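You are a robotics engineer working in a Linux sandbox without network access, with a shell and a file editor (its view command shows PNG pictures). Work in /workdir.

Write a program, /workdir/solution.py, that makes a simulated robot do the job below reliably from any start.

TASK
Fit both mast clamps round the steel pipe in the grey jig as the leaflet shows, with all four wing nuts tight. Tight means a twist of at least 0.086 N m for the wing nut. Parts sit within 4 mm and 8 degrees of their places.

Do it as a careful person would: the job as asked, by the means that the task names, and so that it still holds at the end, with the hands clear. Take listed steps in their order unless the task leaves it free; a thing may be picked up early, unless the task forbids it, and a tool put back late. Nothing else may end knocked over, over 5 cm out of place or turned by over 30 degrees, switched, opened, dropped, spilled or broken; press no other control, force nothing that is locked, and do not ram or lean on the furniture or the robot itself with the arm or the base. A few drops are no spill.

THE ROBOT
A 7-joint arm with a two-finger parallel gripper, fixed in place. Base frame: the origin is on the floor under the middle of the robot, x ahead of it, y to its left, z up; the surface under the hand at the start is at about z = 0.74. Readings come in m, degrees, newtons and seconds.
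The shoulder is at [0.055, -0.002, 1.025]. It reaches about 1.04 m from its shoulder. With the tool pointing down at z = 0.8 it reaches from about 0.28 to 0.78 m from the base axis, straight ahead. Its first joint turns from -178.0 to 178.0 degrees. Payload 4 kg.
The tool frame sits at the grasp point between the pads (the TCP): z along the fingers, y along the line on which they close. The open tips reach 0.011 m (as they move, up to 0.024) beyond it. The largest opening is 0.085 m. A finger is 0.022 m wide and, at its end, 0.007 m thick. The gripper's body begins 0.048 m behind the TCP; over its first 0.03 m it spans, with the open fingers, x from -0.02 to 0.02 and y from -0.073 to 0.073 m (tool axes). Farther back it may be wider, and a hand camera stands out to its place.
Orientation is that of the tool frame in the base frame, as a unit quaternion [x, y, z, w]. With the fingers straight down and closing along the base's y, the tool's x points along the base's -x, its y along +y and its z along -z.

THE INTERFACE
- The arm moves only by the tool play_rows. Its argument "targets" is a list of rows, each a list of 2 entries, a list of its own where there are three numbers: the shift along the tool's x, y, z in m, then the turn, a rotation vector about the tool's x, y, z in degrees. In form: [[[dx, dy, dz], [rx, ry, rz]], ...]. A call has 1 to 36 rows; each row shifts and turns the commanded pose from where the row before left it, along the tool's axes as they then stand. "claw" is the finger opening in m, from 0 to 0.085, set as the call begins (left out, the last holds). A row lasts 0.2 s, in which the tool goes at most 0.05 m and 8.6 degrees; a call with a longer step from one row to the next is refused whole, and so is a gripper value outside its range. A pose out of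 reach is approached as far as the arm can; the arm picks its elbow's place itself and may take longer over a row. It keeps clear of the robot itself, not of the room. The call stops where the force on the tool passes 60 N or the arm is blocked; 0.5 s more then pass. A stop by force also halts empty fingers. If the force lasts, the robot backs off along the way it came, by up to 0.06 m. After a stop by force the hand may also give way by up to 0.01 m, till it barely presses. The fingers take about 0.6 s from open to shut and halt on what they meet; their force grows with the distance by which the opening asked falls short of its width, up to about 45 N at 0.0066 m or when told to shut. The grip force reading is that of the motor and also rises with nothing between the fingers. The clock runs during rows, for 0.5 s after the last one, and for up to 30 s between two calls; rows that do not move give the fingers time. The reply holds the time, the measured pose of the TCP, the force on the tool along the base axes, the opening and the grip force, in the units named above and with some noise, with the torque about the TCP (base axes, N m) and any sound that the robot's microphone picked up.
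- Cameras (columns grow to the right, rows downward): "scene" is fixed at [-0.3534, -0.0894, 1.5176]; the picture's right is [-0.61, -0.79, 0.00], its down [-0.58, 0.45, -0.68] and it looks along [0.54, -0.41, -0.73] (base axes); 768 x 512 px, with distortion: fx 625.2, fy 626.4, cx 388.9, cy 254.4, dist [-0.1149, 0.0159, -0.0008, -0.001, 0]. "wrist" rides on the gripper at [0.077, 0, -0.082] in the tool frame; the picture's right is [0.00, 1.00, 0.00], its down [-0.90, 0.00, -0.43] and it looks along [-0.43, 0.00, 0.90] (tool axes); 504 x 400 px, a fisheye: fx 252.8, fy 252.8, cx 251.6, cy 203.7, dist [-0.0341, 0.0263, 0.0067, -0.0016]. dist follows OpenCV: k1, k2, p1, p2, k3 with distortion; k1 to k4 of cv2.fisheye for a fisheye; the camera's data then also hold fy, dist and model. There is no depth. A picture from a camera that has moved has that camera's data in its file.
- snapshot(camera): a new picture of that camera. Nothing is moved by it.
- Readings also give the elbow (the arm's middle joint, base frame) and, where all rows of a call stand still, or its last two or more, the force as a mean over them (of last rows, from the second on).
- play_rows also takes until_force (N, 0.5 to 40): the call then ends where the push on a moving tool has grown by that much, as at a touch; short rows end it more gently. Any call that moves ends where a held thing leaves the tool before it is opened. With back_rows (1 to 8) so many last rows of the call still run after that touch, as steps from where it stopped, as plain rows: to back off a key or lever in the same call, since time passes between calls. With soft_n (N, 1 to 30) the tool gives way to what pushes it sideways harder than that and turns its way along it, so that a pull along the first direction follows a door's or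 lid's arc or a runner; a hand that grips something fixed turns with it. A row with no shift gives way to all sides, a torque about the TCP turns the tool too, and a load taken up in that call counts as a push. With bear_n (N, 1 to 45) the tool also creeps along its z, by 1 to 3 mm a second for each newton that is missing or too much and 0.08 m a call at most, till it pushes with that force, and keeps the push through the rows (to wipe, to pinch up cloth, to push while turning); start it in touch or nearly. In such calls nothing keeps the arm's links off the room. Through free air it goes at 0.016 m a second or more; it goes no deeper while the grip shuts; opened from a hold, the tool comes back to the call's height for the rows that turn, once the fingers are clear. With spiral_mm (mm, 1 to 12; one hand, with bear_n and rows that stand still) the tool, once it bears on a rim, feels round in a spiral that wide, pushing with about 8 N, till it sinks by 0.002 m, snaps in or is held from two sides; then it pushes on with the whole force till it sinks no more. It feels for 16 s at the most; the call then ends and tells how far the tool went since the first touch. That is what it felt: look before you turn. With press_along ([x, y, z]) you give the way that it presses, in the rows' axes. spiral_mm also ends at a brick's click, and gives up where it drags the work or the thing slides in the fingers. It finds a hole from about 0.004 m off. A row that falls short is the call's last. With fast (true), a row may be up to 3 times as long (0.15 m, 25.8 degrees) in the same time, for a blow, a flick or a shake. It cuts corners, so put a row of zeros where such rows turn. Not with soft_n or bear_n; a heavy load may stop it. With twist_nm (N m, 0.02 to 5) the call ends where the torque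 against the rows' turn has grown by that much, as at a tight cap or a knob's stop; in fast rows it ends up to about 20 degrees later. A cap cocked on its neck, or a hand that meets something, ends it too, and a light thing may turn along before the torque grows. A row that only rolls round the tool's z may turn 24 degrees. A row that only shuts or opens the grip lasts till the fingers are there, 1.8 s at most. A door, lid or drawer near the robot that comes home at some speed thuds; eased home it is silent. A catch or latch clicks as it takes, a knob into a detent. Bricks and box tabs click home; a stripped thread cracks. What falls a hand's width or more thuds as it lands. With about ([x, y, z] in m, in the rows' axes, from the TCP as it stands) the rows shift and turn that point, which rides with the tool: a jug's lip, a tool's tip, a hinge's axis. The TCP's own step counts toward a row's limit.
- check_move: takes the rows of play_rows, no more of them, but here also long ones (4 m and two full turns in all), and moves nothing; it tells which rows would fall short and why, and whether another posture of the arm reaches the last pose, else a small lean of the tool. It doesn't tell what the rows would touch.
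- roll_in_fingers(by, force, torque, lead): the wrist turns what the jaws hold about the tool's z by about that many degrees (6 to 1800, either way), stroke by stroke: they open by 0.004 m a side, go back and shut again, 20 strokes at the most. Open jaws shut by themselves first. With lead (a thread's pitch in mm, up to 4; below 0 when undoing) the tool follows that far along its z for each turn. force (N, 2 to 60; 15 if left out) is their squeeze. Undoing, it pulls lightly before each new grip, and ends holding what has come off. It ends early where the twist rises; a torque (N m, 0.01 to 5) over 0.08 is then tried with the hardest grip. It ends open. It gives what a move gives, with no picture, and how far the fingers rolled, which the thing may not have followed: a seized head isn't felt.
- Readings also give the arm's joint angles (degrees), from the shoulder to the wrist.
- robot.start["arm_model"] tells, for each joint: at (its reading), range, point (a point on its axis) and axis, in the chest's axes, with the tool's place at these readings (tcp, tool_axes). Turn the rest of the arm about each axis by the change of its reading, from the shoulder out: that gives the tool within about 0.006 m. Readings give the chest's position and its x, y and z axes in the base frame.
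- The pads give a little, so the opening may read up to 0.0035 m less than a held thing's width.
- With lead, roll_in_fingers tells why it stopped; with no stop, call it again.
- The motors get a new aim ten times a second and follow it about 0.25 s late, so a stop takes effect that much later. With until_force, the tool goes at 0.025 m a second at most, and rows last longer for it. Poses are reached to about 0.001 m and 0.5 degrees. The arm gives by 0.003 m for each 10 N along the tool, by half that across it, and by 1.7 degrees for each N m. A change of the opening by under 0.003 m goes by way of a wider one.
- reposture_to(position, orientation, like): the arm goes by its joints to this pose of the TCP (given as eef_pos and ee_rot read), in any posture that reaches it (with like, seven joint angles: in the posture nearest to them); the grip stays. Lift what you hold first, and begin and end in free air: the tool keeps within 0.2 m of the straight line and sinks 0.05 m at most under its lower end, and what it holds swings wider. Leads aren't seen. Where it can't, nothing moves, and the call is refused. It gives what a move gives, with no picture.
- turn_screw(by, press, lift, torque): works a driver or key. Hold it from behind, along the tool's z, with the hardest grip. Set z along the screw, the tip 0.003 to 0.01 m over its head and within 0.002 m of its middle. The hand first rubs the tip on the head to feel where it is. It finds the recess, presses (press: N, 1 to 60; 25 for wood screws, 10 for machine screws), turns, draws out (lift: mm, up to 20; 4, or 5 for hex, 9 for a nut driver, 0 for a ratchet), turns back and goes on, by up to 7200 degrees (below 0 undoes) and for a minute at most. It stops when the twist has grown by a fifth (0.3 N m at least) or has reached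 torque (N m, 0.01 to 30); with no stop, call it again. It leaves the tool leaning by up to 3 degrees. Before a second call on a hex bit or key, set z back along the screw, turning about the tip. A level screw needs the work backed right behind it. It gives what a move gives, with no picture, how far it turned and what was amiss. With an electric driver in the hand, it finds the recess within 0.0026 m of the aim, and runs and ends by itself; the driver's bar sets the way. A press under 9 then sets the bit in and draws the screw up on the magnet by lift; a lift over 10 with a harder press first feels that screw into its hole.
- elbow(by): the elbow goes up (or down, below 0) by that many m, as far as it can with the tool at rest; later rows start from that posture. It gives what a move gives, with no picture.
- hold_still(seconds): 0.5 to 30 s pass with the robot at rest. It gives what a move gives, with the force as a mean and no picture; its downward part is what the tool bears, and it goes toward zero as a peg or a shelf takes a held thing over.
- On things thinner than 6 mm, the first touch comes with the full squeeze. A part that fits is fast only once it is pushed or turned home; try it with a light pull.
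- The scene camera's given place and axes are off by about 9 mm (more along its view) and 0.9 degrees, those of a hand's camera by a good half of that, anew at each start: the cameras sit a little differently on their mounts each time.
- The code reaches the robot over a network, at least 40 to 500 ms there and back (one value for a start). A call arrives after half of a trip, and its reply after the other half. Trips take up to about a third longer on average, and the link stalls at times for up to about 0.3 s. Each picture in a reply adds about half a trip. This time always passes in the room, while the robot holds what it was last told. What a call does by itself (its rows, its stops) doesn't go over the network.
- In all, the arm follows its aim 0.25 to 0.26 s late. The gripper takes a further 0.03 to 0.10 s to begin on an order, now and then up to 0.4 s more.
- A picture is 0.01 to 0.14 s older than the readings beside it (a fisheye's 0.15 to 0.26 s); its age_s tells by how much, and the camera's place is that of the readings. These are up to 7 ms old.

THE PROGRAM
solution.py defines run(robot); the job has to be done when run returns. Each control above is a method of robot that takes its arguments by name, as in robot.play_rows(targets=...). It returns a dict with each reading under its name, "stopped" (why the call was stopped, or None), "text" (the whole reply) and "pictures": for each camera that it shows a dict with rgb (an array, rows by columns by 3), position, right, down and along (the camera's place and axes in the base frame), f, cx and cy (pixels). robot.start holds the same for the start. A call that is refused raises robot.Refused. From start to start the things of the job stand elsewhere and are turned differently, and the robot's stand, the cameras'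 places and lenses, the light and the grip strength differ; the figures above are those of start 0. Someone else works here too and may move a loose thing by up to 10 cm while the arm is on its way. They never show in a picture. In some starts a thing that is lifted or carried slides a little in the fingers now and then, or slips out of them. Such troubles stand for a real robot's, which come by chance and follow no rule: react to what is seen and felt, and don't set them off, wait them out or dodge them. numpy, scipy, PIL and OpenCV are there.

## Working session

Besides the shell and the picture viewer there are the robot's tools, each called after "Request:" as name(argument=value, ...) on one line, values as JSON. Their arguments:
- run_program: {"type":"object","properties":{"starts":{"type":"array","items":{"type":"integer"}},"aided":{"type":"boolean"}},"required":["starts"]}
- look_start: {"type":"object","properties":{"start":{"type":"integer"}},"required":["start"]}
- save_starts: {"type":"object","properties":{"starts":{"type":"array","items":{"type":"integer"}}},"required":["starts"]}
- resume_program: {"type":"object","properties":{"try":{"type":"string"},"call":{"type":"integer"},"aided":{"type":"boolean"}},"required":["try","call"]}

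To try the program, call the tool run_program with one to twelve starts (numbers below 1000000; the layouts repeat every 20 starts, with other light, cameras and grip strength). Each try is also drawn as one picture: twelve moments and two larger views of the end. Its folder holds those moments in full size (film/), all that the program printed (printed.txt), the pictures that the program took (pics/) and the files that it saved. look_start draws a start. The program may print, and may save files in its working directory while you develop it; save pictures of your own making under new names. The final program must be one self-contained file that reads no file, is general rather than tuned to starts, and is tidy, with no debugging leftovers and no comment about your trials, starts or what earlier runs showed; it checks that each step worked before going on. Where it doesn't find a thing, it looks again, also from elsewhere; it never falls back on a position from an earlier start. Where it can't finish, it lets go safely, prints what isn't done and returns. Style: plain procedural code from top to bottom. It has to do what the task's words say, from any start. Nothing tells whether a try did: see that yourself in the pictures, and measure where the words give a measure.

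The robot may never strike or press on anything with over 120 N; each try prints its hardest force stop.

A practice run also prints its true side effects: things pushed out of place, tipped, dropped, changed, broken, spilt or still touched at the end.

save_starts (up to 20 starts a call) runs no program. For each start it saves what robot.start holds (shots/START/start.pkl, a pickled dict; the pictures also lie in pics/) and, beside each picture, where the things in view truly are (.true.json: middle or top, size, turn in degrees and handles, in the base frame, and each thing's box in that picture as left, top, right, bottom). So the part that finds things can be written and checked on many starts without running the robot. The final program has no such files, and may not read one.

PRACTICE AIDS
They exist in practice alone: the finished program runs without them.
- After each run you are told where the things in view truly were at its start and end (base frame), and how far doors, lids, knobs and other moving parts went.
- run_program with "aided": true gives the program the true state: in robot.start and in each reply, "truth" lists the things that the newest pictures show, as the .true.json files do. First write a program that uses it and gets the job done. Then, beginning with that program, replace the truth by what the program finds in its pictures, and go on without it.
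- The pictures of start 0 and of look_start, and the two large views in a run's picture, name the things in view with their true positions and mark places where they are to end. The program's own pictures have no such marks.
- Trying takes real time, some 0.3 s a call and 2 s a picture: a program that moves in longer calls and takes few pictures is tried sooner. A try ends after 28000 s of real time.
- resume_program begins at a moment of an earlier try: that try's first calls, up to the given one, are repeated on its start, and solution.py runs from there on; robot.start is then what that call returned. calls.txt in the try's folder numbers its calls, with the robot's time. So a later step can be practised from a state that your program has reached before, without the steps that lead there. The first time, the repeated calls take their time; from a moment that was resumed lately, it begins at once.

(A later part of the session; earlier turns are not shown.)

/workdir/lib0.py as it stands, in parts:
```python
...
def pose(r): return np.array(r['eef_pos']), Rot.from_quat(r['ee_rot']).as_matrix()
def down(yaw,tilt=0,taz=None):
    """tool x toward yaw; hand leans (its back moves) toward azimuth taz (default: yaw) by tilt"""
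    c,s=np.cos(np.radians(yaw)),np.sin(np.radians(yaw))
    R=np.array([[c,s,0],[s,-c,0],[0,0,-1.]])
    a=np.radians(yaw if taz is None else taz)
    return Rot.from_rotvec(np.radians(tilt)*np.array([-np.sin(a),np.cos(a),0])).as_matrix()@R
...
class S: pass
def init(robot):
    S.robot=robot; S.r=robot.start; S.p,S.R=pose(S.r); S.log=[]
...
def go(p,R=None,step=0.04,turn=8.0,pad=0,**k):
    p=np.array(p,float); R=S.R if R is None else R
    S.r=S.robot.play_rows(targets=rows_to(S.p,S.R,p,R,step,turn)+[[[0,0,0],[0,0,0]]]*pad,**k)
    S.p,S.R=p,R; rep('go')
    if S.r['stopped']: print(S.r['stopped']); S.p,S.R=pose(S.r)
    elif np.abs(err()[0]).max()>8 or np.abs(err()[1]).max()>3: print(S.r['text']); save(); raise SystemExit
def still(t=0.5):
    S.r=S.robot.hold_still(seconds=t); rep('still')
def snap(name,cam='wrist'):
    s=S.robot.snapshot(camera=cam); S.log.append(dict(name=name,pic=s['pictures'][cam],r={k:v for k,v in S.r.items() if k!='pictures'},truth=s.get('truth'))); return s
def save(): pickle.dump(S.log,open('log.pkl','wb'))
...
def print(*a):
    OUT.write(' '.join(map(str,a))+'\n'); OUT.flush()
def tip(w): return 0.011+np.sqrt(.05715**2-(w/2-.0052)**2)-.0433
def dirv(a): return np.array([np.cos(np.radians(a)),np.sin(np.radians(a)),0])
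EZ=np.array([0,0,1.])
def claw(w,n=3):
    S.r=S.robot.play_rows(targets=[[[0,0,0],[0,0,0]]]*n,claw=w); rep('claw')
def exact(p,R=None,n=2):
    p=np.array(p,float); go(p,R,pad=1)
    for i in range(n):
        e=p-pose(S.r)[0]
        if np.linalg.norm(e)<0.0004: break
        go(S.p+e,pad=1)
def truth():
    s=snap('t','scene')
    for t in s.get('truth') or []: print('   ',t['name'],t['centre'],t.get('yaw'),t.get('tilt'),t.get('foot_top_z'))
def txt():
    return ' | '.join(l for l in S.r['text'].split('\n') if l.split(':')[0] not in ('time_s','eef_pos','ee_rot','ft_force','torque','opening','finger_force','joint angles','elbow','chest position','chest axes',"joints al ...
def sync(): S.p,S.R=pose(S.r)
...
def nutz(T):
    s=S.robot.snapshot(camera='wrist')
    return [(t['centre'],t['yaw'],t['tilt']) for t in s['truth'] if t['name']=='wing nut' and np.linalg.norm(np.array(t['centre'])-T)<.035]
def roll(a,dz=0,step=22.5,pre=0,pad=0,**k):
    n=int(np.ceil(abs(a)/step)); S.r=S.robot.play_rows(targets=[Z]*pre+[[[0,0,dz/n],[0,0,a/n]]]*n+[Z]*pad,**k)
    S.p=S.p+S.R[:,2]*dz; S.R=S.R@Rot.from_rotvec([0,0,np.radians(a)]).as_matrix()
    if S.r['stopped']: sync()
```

```bash
cd /workdir; d=$(ls -d runs/* | tail -1); echo $d; grep -E '^#|u-bolt|pipe saddle|jig' $d/out.txt | sed 's/mean force//; s/the commanded pose is now the measured one//' | cut -c1-220
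```

```text
runs/013_start0
# -40.8 0.008 [-0.5, -0.7, 0.2] 0.0196  []
# -51.5 -0.005 [-0.5, 0.4, -0.3] 0.0196  []
# -61.7 -0.005 [-0.3, 0.3, 0.1] 0.0196  []
# -72.8 0.012 [-0.3, 0.1, 0.1] 0.0196  []
# -83.5 -0.005 [0.5, 0.4, -0.2] 0.0196  []
# -94.2 0.005 [-0.8, -0.4, 0.5] 0.0196  []
# -37.3 -0.005 [0.8, -0.1, 0.4] 0.0198  []
# -46.2 0.008 [-0.3, -0.1, -0.4] 0.0198  []
# -55.4 0.008 [-0.1, -0.1, 0.3] 0.0198  []
# -64.8 0.0 [0.2, -0.8, 0.1] 0.0198  []
# -74.9 -0.01 [-0.2, -0.5, -0.2] 0.0198  []
# -84.2 -0.017 [0.0, 0.0, -0.2] 0.0198  []
# -94.0 -0.005 [0.0, 0.2, -0.3] 0.0198  []
# -104.4 -0.012 [0.0, 0.1, 0.7] 0.0198  []
# -113.6 -0.012 [-1.0, -0.3, -0.1] 0.0198  []
# -122.8 -0.01 [0.0, -0.3, 0.4] 0.0198  []
    grey clamp jig [0.159, -0.514, 0.773] 143.0 0 [0.74, 0.806]
    u-bolt [0.117, -0.483, 0.79] -38.0 3 [0.75, 0.83]
    pipe saddle [0.201, -0.544, 0.807] -37.0 3 [0.793, 0.821]
    u-bolt [0.2, -0.545, 0.79] -37.0 2 [0.75, 0.83]
    pipe saddle [0.118, -0.483, 0.807] -37.0 1 [0.794, 0.82]
```

```bash
cd /workdir; ls; echo ------; cat lib0.py; echo ------; cat vis0.py
```

```text
cal0.npy
cal0.py
exp1.py
exp2.py
exp3.py
exp4.py
exp5.py
exp6.py
exp7.py
geo.py
geo2.py
lay.py
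lay2.py
lib0.py
mont.py
pics
runs
shots
show.py
solution.py
start0
vis0.py
------
import numpy as np, pickle, time
from scipy.spatial.transform import Rotation as Rot
def pose(r): return np.array(r['eef_pos']), Rot.from_quat(r['ee_rot']).as_matrix()
def down(yaw,tilt=0,taz=None):
    """tool x toward yaw; hand leans (its back moves) toward azimuth taz (default: yaw) by tilt"""
    c,s=np.cos(np.radians(yaw)),np.sin(np.radians(yaw))
    R=np.array([[c,s,0],[s,-c,0],[0,0,-1.]])
    a=np.radians(yaw if taz is None else taz)
    return Rot.from_rotvec(np.radians(tilt)*np.array([-np.sin(a),np.cos(a),0])).as_matrix()@R
def rows_to(p0,R0,p1,R1,step=0.04,turn=8.0):
    rv=Rot.from_matrix(R0.T@R1).as_rotvec()
    n=int(max(1,np.ceil(np.linalg.norm(p1-p0)/step),np.ceil(np.degrees(np.linalg.norm(rv))/turn)))
    rows=[];R=R0
    for i in range(n):
        rows.append([list(map(float,R.T@(p1-p0)/n)),list(map(float,np.degrees(rv)/n))]); R=R@Rot.from_rotvec(rv/n).as_matrix()
    return rows
class S: pass
def init(robot):
    S.robot=robot; S.r=robot.start; S.p,S.R=pose(S.r); S.log=[]
def err():
    p,R=pose(S.r); return np.round((p-S.p)*1000,1),np.round(np.degrees(Rot.from_matrix(R@S.R.T).as_rotvec()),2)
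def rep(tag=''):
    r=S.r; print(tag,'t',r['time_s'],r['eef_pos'],'err',*err(),r['stopped'],'F',r['ft_force'],'T',r['torque'],'op',r['opening'],r['finger_force'],'q',r['joint angles'])
def go(p,R=None,step=0.04,turn=8.0,pad=0,**k):
    p=np.array(p,float); R=S.R if R is None else R
    S.r=S.robot.play_rows(targets=rows_to(S.p,S.R,p,R,step,turn)+[[[0,0,0],[0,0,0]]]*pad,**k)
    S.p,S.R=p,R; rep('go')
    if S.r['stopped']: print(S.r['stopped']); S.p,S.R=pose(S.r)
    elif np.abs(err()[0]).max()>8 or np.abs(err()[1]).max()>3: print(S.r['text']); save(); raise SystemExit
def still(t=0.5):
    S.r=S.robot.hold_still(seconds=t); rep('still')
def snap(name,cam='wrist'):
    s=S.robot.snapshot(camera=cam); S.log.append(dict(name=name,pic=s['pictures'][cam],r={k:v for k,v in S.r.items() if k!='pictures'},truth=s.get('truth'))); return s
def save(): pickle.dump(S.log,open('log.pkl','wb'))
CAM=np.array([0.077,0,-0.082]); AL=np.array([-0.43,0,0.903])
def view(target,dist,R,name):
    p=np.array(target)-R@(CAM+AL*dist); go(p,R); still(); snap(name)
OUT=open('out.txt','w')
def print(*a):
    OUT.write(' '.join(map(str,a))+'\n'); OUT.flush()
def tip(w): return 0.011+np.sqrt(.05715**2-(w/2-.0052)**2)-.0433
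def dirv(a): return np.array([np.cos(np.radians(a)),np.sin(np.radians(a)),0])
EZ=np.array([0,0,1.])
def claw(w,n=3):
    S.r=S.robot.play_rows(targets=[[[0,0,0],[0,0,0]]]*n,claw=w); rep('claw')
def exact(p,R=None,n=2):
    p=np.array(p,float); go(p,R,pad=1)
    for i in range(n):
        e=p-pose(S.r)[0]
        if np.linalg.norm(e)<0.0004: break
        go(S.p+e,pad=1)
def truth():
    s=snap('t','scene')
    for t in s.get('truth') or []: print('   ',t['name'],t['centre'],t.get('yaw'),t.get('tilt'),t.get('foot_top_z'))
def txt():
    return ' | '.join(l for l in S.r['text'].split('\n') if l.split(':')[0] not in ('time_s','eef_pos','ee_rot','ft_force','torque','opening','finger_force','joint angles','elbow','chest position','chest axes',"joints allow a turn about the tool's z of"))
def sync(): S.p,S.R=pose(S.r)
Z=[[0,0,0],[0,0,0]]
def nutz(T):
    s=S.robot.snapshot(camera='wrist')
    return [(t['centre'],t['yaw'],t['tilt']) for t in s['truth'] if t['name']=='wing nut' and np.linalg.norm(np.array(t['centre'])-T)<.035]
def roll(a,dz=0,step=22.5,pre=0,pad=0,**k):
    n=int(np.ceil(abs(a)/step)); S.r=S.robot.play_rows(targets=[Z]*pre+[[[0,0,dz/n],[0,0,a/n]]]*n+[Z]*pad,**k)
    S.p=S.p+S.R[:,2]*dz; S.R=S.R@Rot.from_rotvec([0,0,np.radians(a)]).as_matrix()
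    if S.r['stopped']: sync()
------
import numpy as np,cv2,pickle
from scipy.spatial.transform import Rotation as Rot
from scipy.optimize import least_squares
from scipy import ndimage as ndi
def cam(pic,cal):
    R=np.column_stack([pic['right'],pic['down'],pic['along']]); U,_,V=np.linalg.svd(R); R=U@V
    return np.array(pic['position'])+R@cal[:3], R@Rot.from_rotvec(cal[3:6]).as_matrix()
def proj(pic,cal,X):
    p,R=cam(pic,cal); c=(np.asarray(X)-p)@R
    r=np.hypot(c[...,0],c[...,1])+1e-12; th=np.arctan2(r,c[...,2]); k=pic['dist']; t2=th*th
    d=th*(1+t2*(k[0]+t2*(k[1]+t2*(k[2]+t2*k[3]))))
    return np.stack([pic['cx']+pic['f']*d*c[...,0]/r,pic['cy']+pic['fy']*d*c[...,1]/r],-1)
def ray(pic,cal,uv):
    p,R=cam(pic,cal); uv=np.asarray(uv,float); x=(uv[...,0]-pic['cx'])/pic['f']; y=(uv[...,1]-pic['cy'])/pic['fy']
    d=np.hypot(x,y)+1e-12; th=d.copy(); k=pic['dist']
    for _ in range(10):
        t2=th*th; th=d/(1+t2*(k[0]+t2*(k[1]+t2*(k[2]+t2*k[3]))))
    return p,np.stack([np.sin(th)*x/d,np.sin(th)*y/d,np.cos(th)],-1)@R.T
def samp(img,uv):
    return cv2.remap(img,uv[...,0].astype(np.float32),uv[...,1].astype(np.float32),cv2.INTER_CUBIC,borderMode=cv2.BORDER_REPLICATE)
def ortho(pic,cal,o,ex,ey,w,h,res):
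    u=(np.arange(int(w/res))+.5)*res-w/2; v=h/2-(np.arange(int(h/res))+.5)*res
    X=np.array(o)+u[None,:,None]*np.array(ex)+v[:,None,None]*np.array(ey)
    return samp(pic['rgb'],proj(pic,cal,X))
def rz(a): return Rot.from_rotvec([0,0,a]).as_matrix()
```

```bash
cd /workdir; cat cal0.py; echo -----; cat exp6.py; echo ------; cat exp7.py; ls runs
```

```text
from vis0 import *
L=pickle.load(open('runs/003_start0/log.pkl','rb'))
V=[l['pic'] for l in L[:12]]
def outline(x):
    a,b=x[4]/2,x[5]/2
    t=np.linspace(-.95,.95,30); P=[];N=[]
    for s in(1,-1):
        P+=[np.c_[t*a,s*b+0*t,0*t],np.c_[s*a+0*t,t*b,0*t][::2]]; N+=[np.tile([0,s,0.],(30,1)),np.tile([s,0,0.],(15,1))]
    R=rz(x[3]); return np.vstack(P)@R.T+x[:3],np.vstack(N)@R.T
x=np.r_[0.159,-0.514,0.749,np.radians(143),0.22,0.11,np.zeros(6)]
for rng in (14,8,4,3,2,2):
    obs=[]
    for v in V:
        P,N=outline(x); cal=x[6:]; uv=proj(v,cal,P); T=np.cross(N,[0,0,1.]); t=proj(v,cal,P+T*1e-4)-uv; t/=np.linalg.norm(t,axis=1)[:,None]
        n=np.c_[-t[:,1],t[:,0]]; n*=np.sign(np.sum(n*(proj(v,cal,P+N*1e-4)-uv),1))[:,None]
        s=np.arange(-rng-2,rng+2.01,.25); f=v['rgb'].astype(np.float32); F=f[...,0]-f[...,2]
        pr=samp(F,uv[:,None]+s[None,:,None]*n[:,None]); g=ndi.gaussian_filter1d(pr,3,axis=1,order=1)[:,8:-8]; k=g.argmax(1)
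        ok=(g.max(1)>2)&(np.sum((cam(v,cal)[0]-P)*N,1)<0)&(uv[:,1]>5)&(uv[:,1]<330)&(k>0)&(k<g.shape[1]-1)&(samp(f[...,2],(uv-4*n)[None])[0]>85)
        obs.append((v,ok,(uv+s[8:-8][k][:,None]*n)[ok],n[ok]))
    def res(x):
        P,_=outline(x); return np.concatenate([np.sum((proj(v,x[6:],P[ok])-q)*n,1) for v,ok,q,n in obs])
    o=least_squares(res,x,loss='cauchy',f_scale=max(.3,rng/8),x_scale=1e-3); x=o.x; r=res(x)
    print(rng,len(r),np.median(abs(r)).round(3),np.round(x[:3],4),np.degrees(x[3]).round(2),x[4:6].round(4),(x[6:9]*1e3).round(2),np.degrees(x[9:]).round(2))
print([np.round(np.median(abs(np.sum((proj(v,x[6:],outline(x)[0][ok])-q)*n,1))),2) for v,ok,q,n in obs])
print(np.sqrt(np.diag(np.linalg.inv(o.jac.T@o.jac)))*.3*1e3)
np.save('cal0.npy',x)
-----
def run(robot):
    init(robot)
    d=np.array([0.0006,0.0014,0.0011])
    J=np.array([0.1596,-0.5126,0.7411]); ax=dirv(142.5); ay=dirv(232.5)
    w,h=0.0155,0.002
    for N,yaw,leg in (([0.004,-0.477,0.74],279,(.0504,.0274)),([-0.094,-0.47,0.74],193,(.0503,-.0292))):
        N=np.array(N)+d; held=np.array([0,0,tip(w)+h]); R=down(yaw); G=N-R@held
        go(S.p+0.03*EZ); go(S.p,down(250)); go(G+0.11*EZ,R,claw=w+0.016); exact(G+0.015*EZ); exact(G); snap('n'); claw(w-0.01); go(G+0.12*EZ); still(); snap('n1')
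        go(S.p,down(290))
        R=down(30); T=J+leg[0]*ax+leg[1]*ay+0.088*EZ; G=T-R@held
        go(G+0.03*EZ,R); exact(G+0.004*EZ,R)
        def st(tag,t=True): r=S.r; print('#',tag,r['time_s'],((pose(r)[0]-G)@np.array([ax,ay,EZ]).T*1e3).round(1),r['ft_force'],r['torque'],r['opening'],r['joint angles'][6],txt(),nutz(T) if t else '')
        go(S.p-0.012*EZ,until_force=3,step=0.001); go(S.p-0.0008*EZ,pad=1); st('press')
        roll(270,0.001,pad=3); st('turn')
        go(S.p+0.003*EZ,pad=4); st('pull'); go(S.p-0.003*EZ)
        if S.r['ft_force'][2]>5: return
        claw(0.048); exact(G+0.003*EZ); roll(-180)
        for i in range(18):
            roll(180 if i else 215,0.000625,pre=3,pad=2,claw=0.019,twist_nm=0.06); st('turn%d'%i,i%3==0)
            if S.r['stopped']: break
            roll(-180,pre=2,claw=0.048)
        snap('n5'); still(1); st('still')
        for i in range(7):
            roll(4,pad=1); still(1); st('more',i==6)
            if abs(S.r['torque'][2])>0.15: break
        claw(0.052); go(S.p+0.05*EZ); truth(); snap('n6')
    save()
------
def run(robot):
    init(robot); T=S.p-0.02*EZ
    def tq(n=4):
        v=[]
        for i in range(n): S.r=robot.play_rows(targets=[Z]); v.append(S.r['torque'][2])
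        return np.round(np.mean(v),3)
    for i in range(16):
        roll(12,pad=1); t=txt(); a=tq()
        print('#',S.r['joint angles'][6],a,S.r['ft_force'],S.r['opening'],t,nutz(T))
        if i==5:
            roll(-30); claw(0.048); roll(-150); roll(25,pre=3,claw=0.019)
    claw(0.052); go(S.p+0.05*EZ); truth(); snap('n6')
    save()
002_start0
003_start0
004_start0
005_start0
006_start0
007_start0
008_start0
009_start0
010_start0
011_start0
012_start0
013_start0
```

```bash
cd /workdir; ls runs/012_start0; ls runs/012_start0/pics | head; grep '^#' runs/012_start0/out.txt | cut -c1-260 | head -70; cat shots/0/pics/*wrist*.true.json | head -c 3000
```

```text
calls.txt
film
film.png
log.pkl
out.txt
pics
printed.txt
solution.py
171_wrist.json
171_wrist.png
182_wrist.json
182_wrist.png
186_wrist.json
186_wrist.png
195_wrist.json
195_wrist.png
198_wrist.json
198_wrist.png
# press 213.4 [-0.8 -1.4  1.2] [-0.8, -0.7, 2.3] [-0.02, 0.04, 0.01] 0.0156 101.7  [([0.106, -0.502, 0.839], -150.0, 0)]
# turn 218.8 [-0.4 -1.2  0.1] [0.2, 0.2, 2.8] [0.0, 0.02, 0.02] 0.0156 -115.5 mean force: [-0.09, 0.22, 2.77] [([0.103, -0.502, 0.838], -60.0, 0)]
# pull 220.7 [-0.4 -1.2  2.1] [0.4, -0.2, -0.1] [0.02, 0.0, -0.02] 0.0156 -115.3 mean force: [0.32, -0.05, -0.15] [([0.103, -0.502, 0.84], -60.0, 0)]
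# turn0 234.9 [-0.5  0.3  2.5] [-0.5, -0.8, -0.3] [-0.03, 0.01, -0.04] 0.0196 -138.6 mean force: [0.29, 0.01, 0.3] [([0.109, -0.494, 0.826], -34.0, 90)]
# turn1 242.6 [ 0.1 -0.   1.6] [-0.4, -0.7, -0.6] [0.05, -0.01, -0.03] 0.0199 -138.3 mean force: [0.34, 0.01, 0.26] 
# turn2 251.2 [1.2 0.2 1.5] [0.3, 0.1, -0.2] [-0.03, -0.03, -0.01] 0.0199 -138.4 mean force: [-0.11, -0.24, 0.19] 
# turn3 260.1 [ 0.7  0.7 -0.9] [0.3, -0.3, 0.0] [0.02, 0.0, 0.0] 0.0196 -138.7 mean force: [0.6, -0.28, 0.89] [([0.106, -0.492, 0.826], -42.0, 88)]
# turn4 267.8 [-0.2  0.3  0.7] [1.3, -0.8, 2.3] [-0.03, -0.05, 0.01] 0.0196 -138.4 mean force: [0.74, -0.52, 2.27] 
# turn5 276.3 [ 0.5  0.1 -0.8] [-0.2, 0.1, 0.3] [0.02, -0.04, -0.01] 0.0196 -138.7 mean force: [0.18, -0.11, 0.31] 
# turn6 284.0 [-0.1  0.1 -1.8] [-0.2, 0.4, 0.5] [-0.01, -0.01, 0.01] 0.0196 -138.7 mean force: [0.41, -0.03, 0.1] []
# turn7 292.2 [-0.3  0.2 -2.3] [-0.4, -0.6, -0.1] [-0.03, -0.02, -0.02] 0.0198 -138.9 mean force: [0.07, 0.29, 0.37] 
# turn8 299.9 [ 0.3  0.9 -4.5] [-1.0, 1.0, -0.8] [-0.01, 0.02, 0.01] 0.0196 -138.8 mean force: [0.3, 0.02, 0.11] 
# turn9 307.4 [ 0.   0.8 -4.4] [-0.2, -0.2, 0.0] [-0.01, 0.01, -0.01] 0.0195 -139.1 mean force: [0.38, 0.5, 0.26] []
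# turn10 315.3 [-0.1  0.2 -5.8] [0.4, -0.6, 0.0] [0.03, -0.02, -0.02] 0.0197 -139.0 mean force: [0.4, -0.2, 0.51] 
# turn11 323.3 [ 0.5  0.2 -6.7] [-0.2, 0.1, 0.4] [-0.03, 0.01, -0.04] 0.0196 -138.8 mean force: [0.38, 0.16, 0.02] 
# turn12 330.8 [-0.1  0.6 -7.2] [0.5, -0.5, -1.2] [0.01, 0.02, -0.01] 0.0197 -138.9 mean force: [0.32, 0.13, 0.33] []
# turn13 338.9 [ 0.1 -0.1 -8.1] [0.1, 0.7, 1.2] [0.0, -0.04, 0.0] 0.0195 -138.7 mean force: [0.21, -0.11, 0.36] 
# turn14 346.6 [ 0.1  0.4 -8.4] [1.1, 0.4, -0.6] [0.0, -0.01, 0.0] 0.0195 -138.9 mean force: [0.09, -0.26, 0.47] 
# turn15 354.7 [-0.1  0.4 -9.4] [-0.3, -0.4, 0.1] [0.01, 0.03, 0.0] 0.0198 -138.6 mean force: [0.27, -0.08, 0.49] []
# turn16 362.7 [ -0.2  -0.2 -10.1] [0.5, 0.5, 0.5] [0.0, 0.0, 0.01] 0.0195 -139.2 mean force: [0.29, -0.06, 0.48] 
# turn17 370.2 [  0.5   0.2 -11.4] [0.1, -0.3, -0.2] [0.0, -0.02, -0.01] 0.0194 -138.8 mean force: [0.28, -0.2, 0.19] 
# still 375.8 [  0.1   0.  -10.7] [0.0, 0.7, 0.2] [0.0, -0.03, 0.0] 0.0483 -37.8 mean force: [0.09, 0.15, -0.12] []
# more 378.7 [  0.4   0.1 -11. ] [-0.6, 0.2, -0.6] [0.02, 0.0, -0.02] 0.0483 -41.0 mean force: [0.07, -0.02, -0.12] 
# more 381.5 [  0.6   0.3 -11.2] [-0.3, 0.5, 0.3] [0.05, -0.01, 0.0] 0.0483 -44.3 mean force: [-0.11, 0.15, -0.28] 
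# more 384.1 [  0.6  -0.1 -10.9] [0.6, -0.7, 0.1] [-0.01, -0.04, 0.01] 0.0483 -47.4 mean force: [0.11, -0.21, -0.08] 
# more 386.9 [  1.   -0.2 -10.3] [-0.1, -0.9, 0.9] [0.01, 0.0, 0.0] 0.0483 -50.5 mean force: [-0.12, -0.12, 0.12] 
# more 389.6 [  0.3   0.4 -10.5] [-0.5, -0.4, 0.3] [0.0, 0.03, 0.05] 0.0483 -53.6 mean force: [0.16, -0.04, -0.22] 
# more 392.5 [  0.3  -0.7 -10.4] [1.0, 0.1, 0.5] [0.02, -0.01, 0.03] 0.0483 -57.0 mean force: [-0.02, 0.06, -0.01] 
# more 395.2 [  0.5  -0.3 -10.2] [-0.3, -0.1, -0.2] [-0.02, -0.01, 0.0] 0.0483 -60.9 mean force: [-0.04, -0.04, 0.18] []
# press 427.7 [ 0.4  1.3 -3.3] [-1.8, 1.5, 1.7] [0.06, 0.06, 0.02] 0.0156 64.8  [([0.137, -0.459, 0.835], -151.0, 3)]
# turn 432.8 [-0.   1.5 -3.8] [-2.7, -1.6, 2.5] [-0.06, 0.12, 0.0] 0.0156 -112.8 mean force: [-2.4, -1.85, 1.73] [([0.136, -0.459, 0.835], -63.0, 1)]
# pull 434.6 [ 0.2  1.4 -3.4] [-2.4, -4.6, -3.9] [-0.16, 0.08, 0.02] 0.0156 -112.6 mean force: [-2.4, -3.88, -4.35] [([0.136, -0.459, 0.835], -63.0, 1)]
# turn0 448.0 [0.  1.5 1.5] [-0.7, 0.0, -0.4] [0.01, -0.03, 0.0] 0.0193 -142.5 mean force: [0.24, 0.31, 0.36] [([0.136, -0.46, 0.834], 116.0, 1)]
# turn1 455.8 [0.1 1.2 1.4] [0.6, 0.1, -0.4] [0.0, 0.02, 0.01] 0.0192 -141.9 mean force: [-0.13, 0.13, 0.32] 
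# turn2 464.1 [ 0.5  0.3 -0.8] [-0.4, -0.1, 0.4] [-0.02, 0.0, 0.04] 0.0189 -142.2 mean force: [0.22, -0.08, 0.38] 
# turn3 472.3 [-1.1 -0.3 -0.5] [-0.7, 0.4, -0.1] [-0.02, 0.0, 0.01] 0.0191 -142.3 mean force: [-0.08, 0.27, 0.57] [([0.137, -0.459, 0.832], -69.0, 2)]
# turn4 480.3 [-0.4  0.4 -1.7] [-0.2, -0.4, -0.1] [0.0, -0.01, -0.01] 0.0192 -142.5 mean force: [0.05, -0.03, 0.42] 
# turn5 487.9 [-0.2  0.1 -2. ] [-0.1, -0.3, -0.3] [-0.02, 0.02, 0.01] 0.0193 -142.2 mean force: [-0.01, 0.17, 0.49] 
# turn6 495.9 [-0.5 -0.2 -3.7] [-0.2, 0.3, 0.6] [0.04, -0.02, -0.04] 0.0193 -142.7 mean force: [-0.16, -0.07, 0.42] [([0.137, -0.459, 0.83], 114.0, 2)]
# turn7 503.7 [-0.5  0.6 -4. ] [-0.7, 0.2, 0.0] [-0.02, 0.0, 0.01] 0.0195 -142.6 mean force: [0.07, -0.07, 0.51] 
# turn8 511.3 [ 0.2  0.9 -4.8] [0.7, -0.5, -0.2] [0.02, 0.02, -0.01] 0.0192 -142.5 mean force: [0.3, -0.06, 0.59] 
# turn9 518.7 [ 0.1  0.2 -5.2] [0.0, 0.3, -0.3] [0.03, 0.01, 0.0] 0.0192 -142.2 mean force: [-0.39, -0.23, 0.76] [([0.137, -0.459, 0.828], -67.0, 3)]
# turn10 526.4 [ 0.3  0.5 -7.3] [0.7, -0.2, 0.3] [0.02, 0.01, -0.01] 0.0192 -142.2 mean force: [-0.22, 0.15, 0.54] 
# turn11 532.1 [ 0.1 -0.6 -7.6] [-0.2, -0.5, -0.2] [0.01, -0.03, -0.01] 0.0192 -72.6 stopped in row 7: the torque grew by the amount asked; the commanded pose is now the measured one 
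# still 534.0 [ 0.4 -0.2 -8. ] [-0.8, 0.3, 0.6] [0.01, -0.01, 0.0] 0.0192 -72.6 mean force: [0.05, 0.02, 0.13] [([0.137, -0.459, 0.827], 57.0, 3)]
# more 537.0 [ 0.6 -0.  -8.2] [-0.1, 0.7, 0.2] [0.02, 0.01, -0.02] 0.0192 -75.6 mean force: [-0.08, -0.14, -0.03] 
# more 539.7 [ 1.  -0.7 -8.4] [0.7, 0.8, -0.7] [0.0, -0.03, -0.02] 0.0192 -78.8 mean force: [-0.05, 0.12, 0.21] 
# more 542.4 [ 0.9 -0.1 -8. ] [-0.3, -0.7, -0.4] [0.0, 0.02, 0.01] 0.0192 -81.8 mean force: [0.01, -0.04, 0.11] 
# more 545.1 [ 0.4  0.1 -8.1] [-1.8, 0.4, -0.2] [0.03, 0.02, 0.05] 0.0194 -84.8 mean force: [-1.82, 0.84, 0.12] 
# more 547.8 [ 0.5  0.1 -8.1] [-1.7, 0.9, -1.6] [0.03, 0.03, 0.01] 0.0198 -88.2 mean force: [-0.58, -0.09, -0.06] 
# more 550.6 [ 0.5  0.1 -8.1] [-0.4, 0.1, 0.7] [-0.02, 0.01, 0.06] 0.0198 -91.3 mean force: [-0.13, -0.13, 0.04] 
# more 553.3 [ 0.5  0.1 -8.2] [0.4, -0.7, -0.2] [0.03, -0.01, 0.03] 0.0198 -94.3 mean force: [-0.35, 0.01, -0.3] [([0.137, -0.459, 0.827], 44.0, 3)]
{"time_s": 0.0, "things": [{"name": "grey clamp jig", "centre": [0.159, -0.514, 0.773], "size": [0.22, 0.11, 0.066], "yaw": 143.0, "tilt": 0, "foot_top_z": [0.74, 0.806], "box": [121, -2, 268, 160]}, {"name": "short steel pipe", "centre": [0.449, -0.653, 0.77], "size": [0.18, 0.048, 0.048], "yaw": -170.0, "tilt": 8, "foot_top_z": [0.743, 0.797], "box": [98, 202, 143, 273]}, {"name": "u-bolt", "centre": [0.483, -0.545, 0.758], "size": [0.008, 0.066, 0.077], "yaw": 100.0, "tilt": 90, "foot_top_z": [0.754, 0.762], "box": [171, 250, 207, 281]}, {"name": "pipe saddle", "centre": [-0.113, -0.641, 0.756], "size": [0.028, 0.082, 0.024], "yaw": -34.0, "tilt": 0, "foot_top_z": [0.744, 0.768], "box": [88, -73, 143, -39]}, {"name": "u-bolt", "centre": [0.38, -0.563, 0.758], "size": [0.008, 0.066, 0.077], "yaw": 100.0, "tilt":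 90, "foot_top_z": [0.754, 0.762], "box": [142, 199, 190, 237]}, {"name": "pipe saddle", "centre": [-0.045, -0.403, 0.752], "size": [0.028, 0.082, 0.024], "yaw": 54.0, "tilt": 0, "foot_top_z": [0.74, 0.764], "box": [242, -75, 299, -24]}, {"name": "wing nut", "centre": [0.004, -0.477, 0.75], "size": [0.038, 0.016, 0.019], "yaw": 99.0, "tilt": 0, "foot_top_z": [0.74, 0.759], "box": [199, -27, 228, -13]}, {"name": "wing nut", "centre": [-0.094, -0.47, 0.75], "size": [0.038, 0.016, 0.019], "yaw": 13.0, "tilt": 0, "foot_top_z": [0.74, 0.759], "box": [213, -85, 229, -64]}, {"name": "wing nut", "centre": [0.008, -0.708, 0.75], "size": [0.038, 0.016, 0.019], "yaw": -143.0, "tilt": 0, "foot_top_z": [0.74, 0.759], "box": [63, -6, 91, 22]}, {"name": "wing nut", "centre": [-0.188, -0.626, 0.754], "size": [0.038, 0.016, 0.019], "yaw": -93.0, "tilt": 0, "foot_top_z": [0.744, 0.763]}, {"name": "red pipe tray", "centre": [0.439, -0.599, 0.749], "size": [0.215, 0.205, 0.018], "yaw": -170.0, "tilt": 0, "foot_top_z": [0.74, 0.758], "box": [95, 178, 222, 288]}]}
```

```bash
cd /workdir; cat exp3.py | head -80; cat geo.py | head -60; cat mont.py
```

```text
def run(robot):
    init(robot)
    J=np.array([0.1596,-0.5126,0.7411]); ax=dirv(142.5); ay=dirv(232.5)
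    for side in (1,-1):
        for yaw,off in ((232.5,0.077),(232.5,0.03),(322.5,0.077),(322.5,0.0)):
            go(J+side*0.052*ax+0.125*EZ-off*dirv(yaw),down(yaw)); still(); snap('v')
    save()
from vis0 import *
from mont import mont
L=pickle.load(open('runs/003_start0/log.pkl','rb')); x=np.load('cal0.npy'); cal=x[6:]
def grid(im,w,h,res,u0,v0,step=0.005):
    im=np.clip(im.astype(float)*1.4,0,255).astype(np.uint8).copy()
    for u in np.arange(np.ceil((u0-w/2)/step),np.floor((u0+w/2)/step)+1)*step:
        c=int(round((u-u0+w/2)/res-.5)); cv2.line(im,(c,0),(c,10),(255,255,0)); cv2.putText(im,f'{u*1e3:.0f}',(c-8,22),0,.35,(255,255,0))
        for v in np.arange(np.ceil((v0-h/2)/step),np.floor((v0+h/2)/step)+1)*step:
            r=int(round((v0+h/2-v)/res-.5)); cv2.circle(im,(c,r),1,(0,255,255),-1); cv2.putText(im,f'{v*1e3:.0f}',(0,r+4),0,.35,(255,255,0))
    return im
R=rz(x[3]); J=np.r_[x[:2],0.7411]; ex,ey,ez=R.T
def O(i,o,e1,e2,u0,v0,w=.05,h=.05,res=.0001): return grid(ortho(L[i]['pic'],cal,o+u0*e1+v0*e2,e1,e2,w,h,res),w,h,res,u0,v0)
if __name__=='__main__':
    for i in (10,11): print((cam(L[i]['pic'],cal)[0]-J)@R)
    for i in range(10): print(i,((cam(L[i]['pic'],cal)[0]-J)@R).round(3))
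    mont([O(11,J+.066*ez,ex,ey,-.055,.035),O(10,J+.066*ez,ex,ey,-.055,.035),O(10,J+.066*ez,ex,ey,-.055,-.035),O(2,J+.066*ez,ex,ey,-.055,.035),O(6,J-.063*ex,ey,ez,.035,.04,.07,.07,.00014),O(9,J-.043*ey,ex,ez,-.055,.04,.07,.07,.00014)],'pics/a.png',3,1)
import sys,numpy as np
from PIL import Image
def mont(files,out,cols=2,scale=1.5,crop=None):
    ims=[Image.open(f).convert('RGB') if isinstance(f,str) else Image.fromarray(f) for f in files]
    if crop: ims=[i.crop(crop) for i in ims]
    ims=[i.resize((int(i.width*scale),int(i.height*scale)),Image.BICUBIC) for i in ims]
    w,h=max(i.width for i in ims),max(i.height for i in ims)
    M=Image.new('RGB',(w*cols,h*((len(ims)+cols-1)//cols)))
    for k,i in enumerate(ims): M.paste(i,(k%cols*w,k//cols*h))
    M.save(out)
if __name__=='__main__':
    mont(sys.argv[4:],sys.argv[1],int(sys.argv[2]),float(sys.argv[3]))
```

```bash
cd /workdir; cat > exp8.py <<'EOF'
def run(robot):
    init(robot)
    d=np.array([0.0006,0.0014,0.0011])
    J=np.array([0.1596,-0.5126,0.7411]); ax=dirv(142.5); ay=dirv(232.5)
    w,h=0.0155,0.002
    def tq(n=5):
        v=[]
        for i in range(n): S.r=robot.play_rows(targets=[Z]); v.append(S.r['torque'][2])
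        return np.round(np.mean(v),3)
    def st(tag,t=True): r=S.r; print('#',tag,r['time_s'],((pose(r)[0]-G)@np.array([ax,ay,EZ]).T*1e3).round(1),r['ft_force'],r['torque'],r['opening'],r['joint angles'][6],txt(),nutz(T) if t else '')
    done=[]
    for N,yaw,leg in (([0.004,-0.477,0.74],279,(.0504,.0274)),([-0.094,-0.47,0.74],193,(.0503,-.0292))):
        N=np.array(N)+d; held=np.array([0,0,tip(w)+h]); R=down(yaw); G=N-R@held
        go(S.p+0.03*EZ); go(S.p,down(250)); go(G+0.11*EZ,R,claw=w+0.016); exact(G+0.015*EZ); exact(G); snap('n'); claw(w-0.01); snap('n0'); go(G+0.12*EZ); still(); snap('n1')
        go(S.p,down(290))
        R=down(30); T=J+leg[0]*ax+leg[1]*ay+0.088*EZ; G=T-R@held
        go(G+0.03*EZ,R); exact(G+0.012*EZ,R); snap('n2')
        for k in range(3):
            c=np.array(nutz(T)[0][0])+d; off=(c-pose(S.r)[0])@R; off[1:]=0; print('# off',off)
            go(S.p+0.0003*ax*(k-1)*2,pad=2)
            o=off if k==0 else o+off
        off=o/3; G=T-R@(held+off); exact(G+0.004*EZ,R); G=T-R@held
        go(S.p-0.012*EZ,until_force=3,step=0.001); go(S.p-0.0008*EZ,pad=1); st('press')
        S.r=robot.play_rows(targets=[[[0,0,0.001/12],[0,0,22.5]]]*12+[Z]*2,about=list(map(float,off))); sync(); st('turn')
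        go(S.p+0.003*EZ,pad=4); st('pull'); f=S.r['ft_force'][2]; go(S.p-0.003*EZ)
        if f>-2: save(); return
        claw(0.048); exact(G+0.003*EZ); roll(-180)
        for i in range(18):
            roll(180 if i else 215,0.000625,pre=3,pad=2,claw=0.019,twist_nm=0.06); st('turn%d'%i,i%3==0)
            if S.r['stopped']: break
            roll(-180,pre=2,claw=0.048)
        snap('n5'); st('seat')
        roll(-15); done.append((T,G,S.p.copy(),S.R.copy())); claw(0.048); go(S.p+0.05*EZ); truth(); snap('n6')
    for lim,k in ((0.12,1),(0.12,0),(0.2,1),(0.2,0),(0.2,1),(0.35,0)):
        T,G,p,R=done[k]
        if Rot.from_matrix(R).as_matrix() is not None:
            go(p+0.04*EZ,down(290)); 
            yw=np.degrees(np.arctan2(R[1,0],R[0,0])); yw=(yw-290)%180+290
            R=down(yw); go(p+0.04*EZ,R); exact(p); claw(0.019); print('# nut',k,'zero',tq())
            for i in range(14):
                roll(12,pad=1); t=txt(); a=tq(); print('#',k,S.r['joint angles'][6],a,S.r['ft_force'],S.r['opening'],t,nutz(T))
                if abs(a)>lim: break
            roll(-25); done[k]=(T,G,S.p.copy(),S.R.copy()); claw(0.048); go(S.p+0.04*EZ); truth()
    save()
EOF
cat lib0.py exp8.py > solution.py
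```

```text
(no output)
```

Request:
resume_program(try="007_start0", call=141, aided=true)

```text
start 0: the program ran to its end; ended at 708 s after 401 calls; force stops 0; side effects: none; picture: runs/014_start0/film.png
truly, at the start (base frame, m): grey clamp jig middle [0.159, -0.514, 0.773], turned 143.0 degrees; short steel pipe middle [0.449, -0.653, 0.77], turned -170.0 degrees; u-bolt middle [0.483, -0.545, 0.758], turned 100.0 degrees; pipe saddle middle [-0.113, -0.641, 0.756], turned -34.0 degrees; u-bolt middle [0.38, -0.563, 0.758], turned 100.0 degrees; pipe saddle middle [-0.045, -0.403, 0.752], turned 54.0 degrees; wing nut middle [0.004, -0.477, 0.75], turned 99.0 degrees; wing nut middle [-0.094, -0.47, 0.75], turned 13.0 degrees; wing nut middle [0.008, -0.708, 0.75], turned -143.0 degrees; wing nut middle [-0.188, -0.626, 0.754], turned -93.0 degrees; red pipe tray middle [0.439, -0.599, 0.749], turned -170.0 degrees
truly, at the end (base frame, m): grey clamp jig middle [0.159, -0.514, 0.773], turned 143.0 degrees; short steel pipe middle [0.159, -0.514, 0.784], turned 143.0 degrees; u-bolt middle [0.118, -0.483, 0.79], turned -38.0 degrees; pipe saddle middle [0.201, -0.545, 0.807], turned -37.0 degrees; u-bolt middle [0.201, -0.546, 0.79], turned -37.0 degrees; pipe saddle middle [0.119, -0.483, 0.807], turned -37.0 degrees; wing nut middle [0.101, -0.504, 0.829], turned 38.0 degrees; wing nut middle [0.136, -0.459, 0.829], turned 101.0 degrees; wing nut middle [0.008, -0.708, 0.75], turned -143.0 degrees; wing nut middle [-0.188, -0.626, 0.754], turned -93.0 degrees; red saddle tray middle [-0.13, -0.608, 0.746], turned 180.0 degrees; mast clamps leaflet middle [0.155, -0.838, 0.873], turned 180.0 degrees; red pipe tray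 middle [0.439, -0.595, 0.749], turned -170.0 degrees
```

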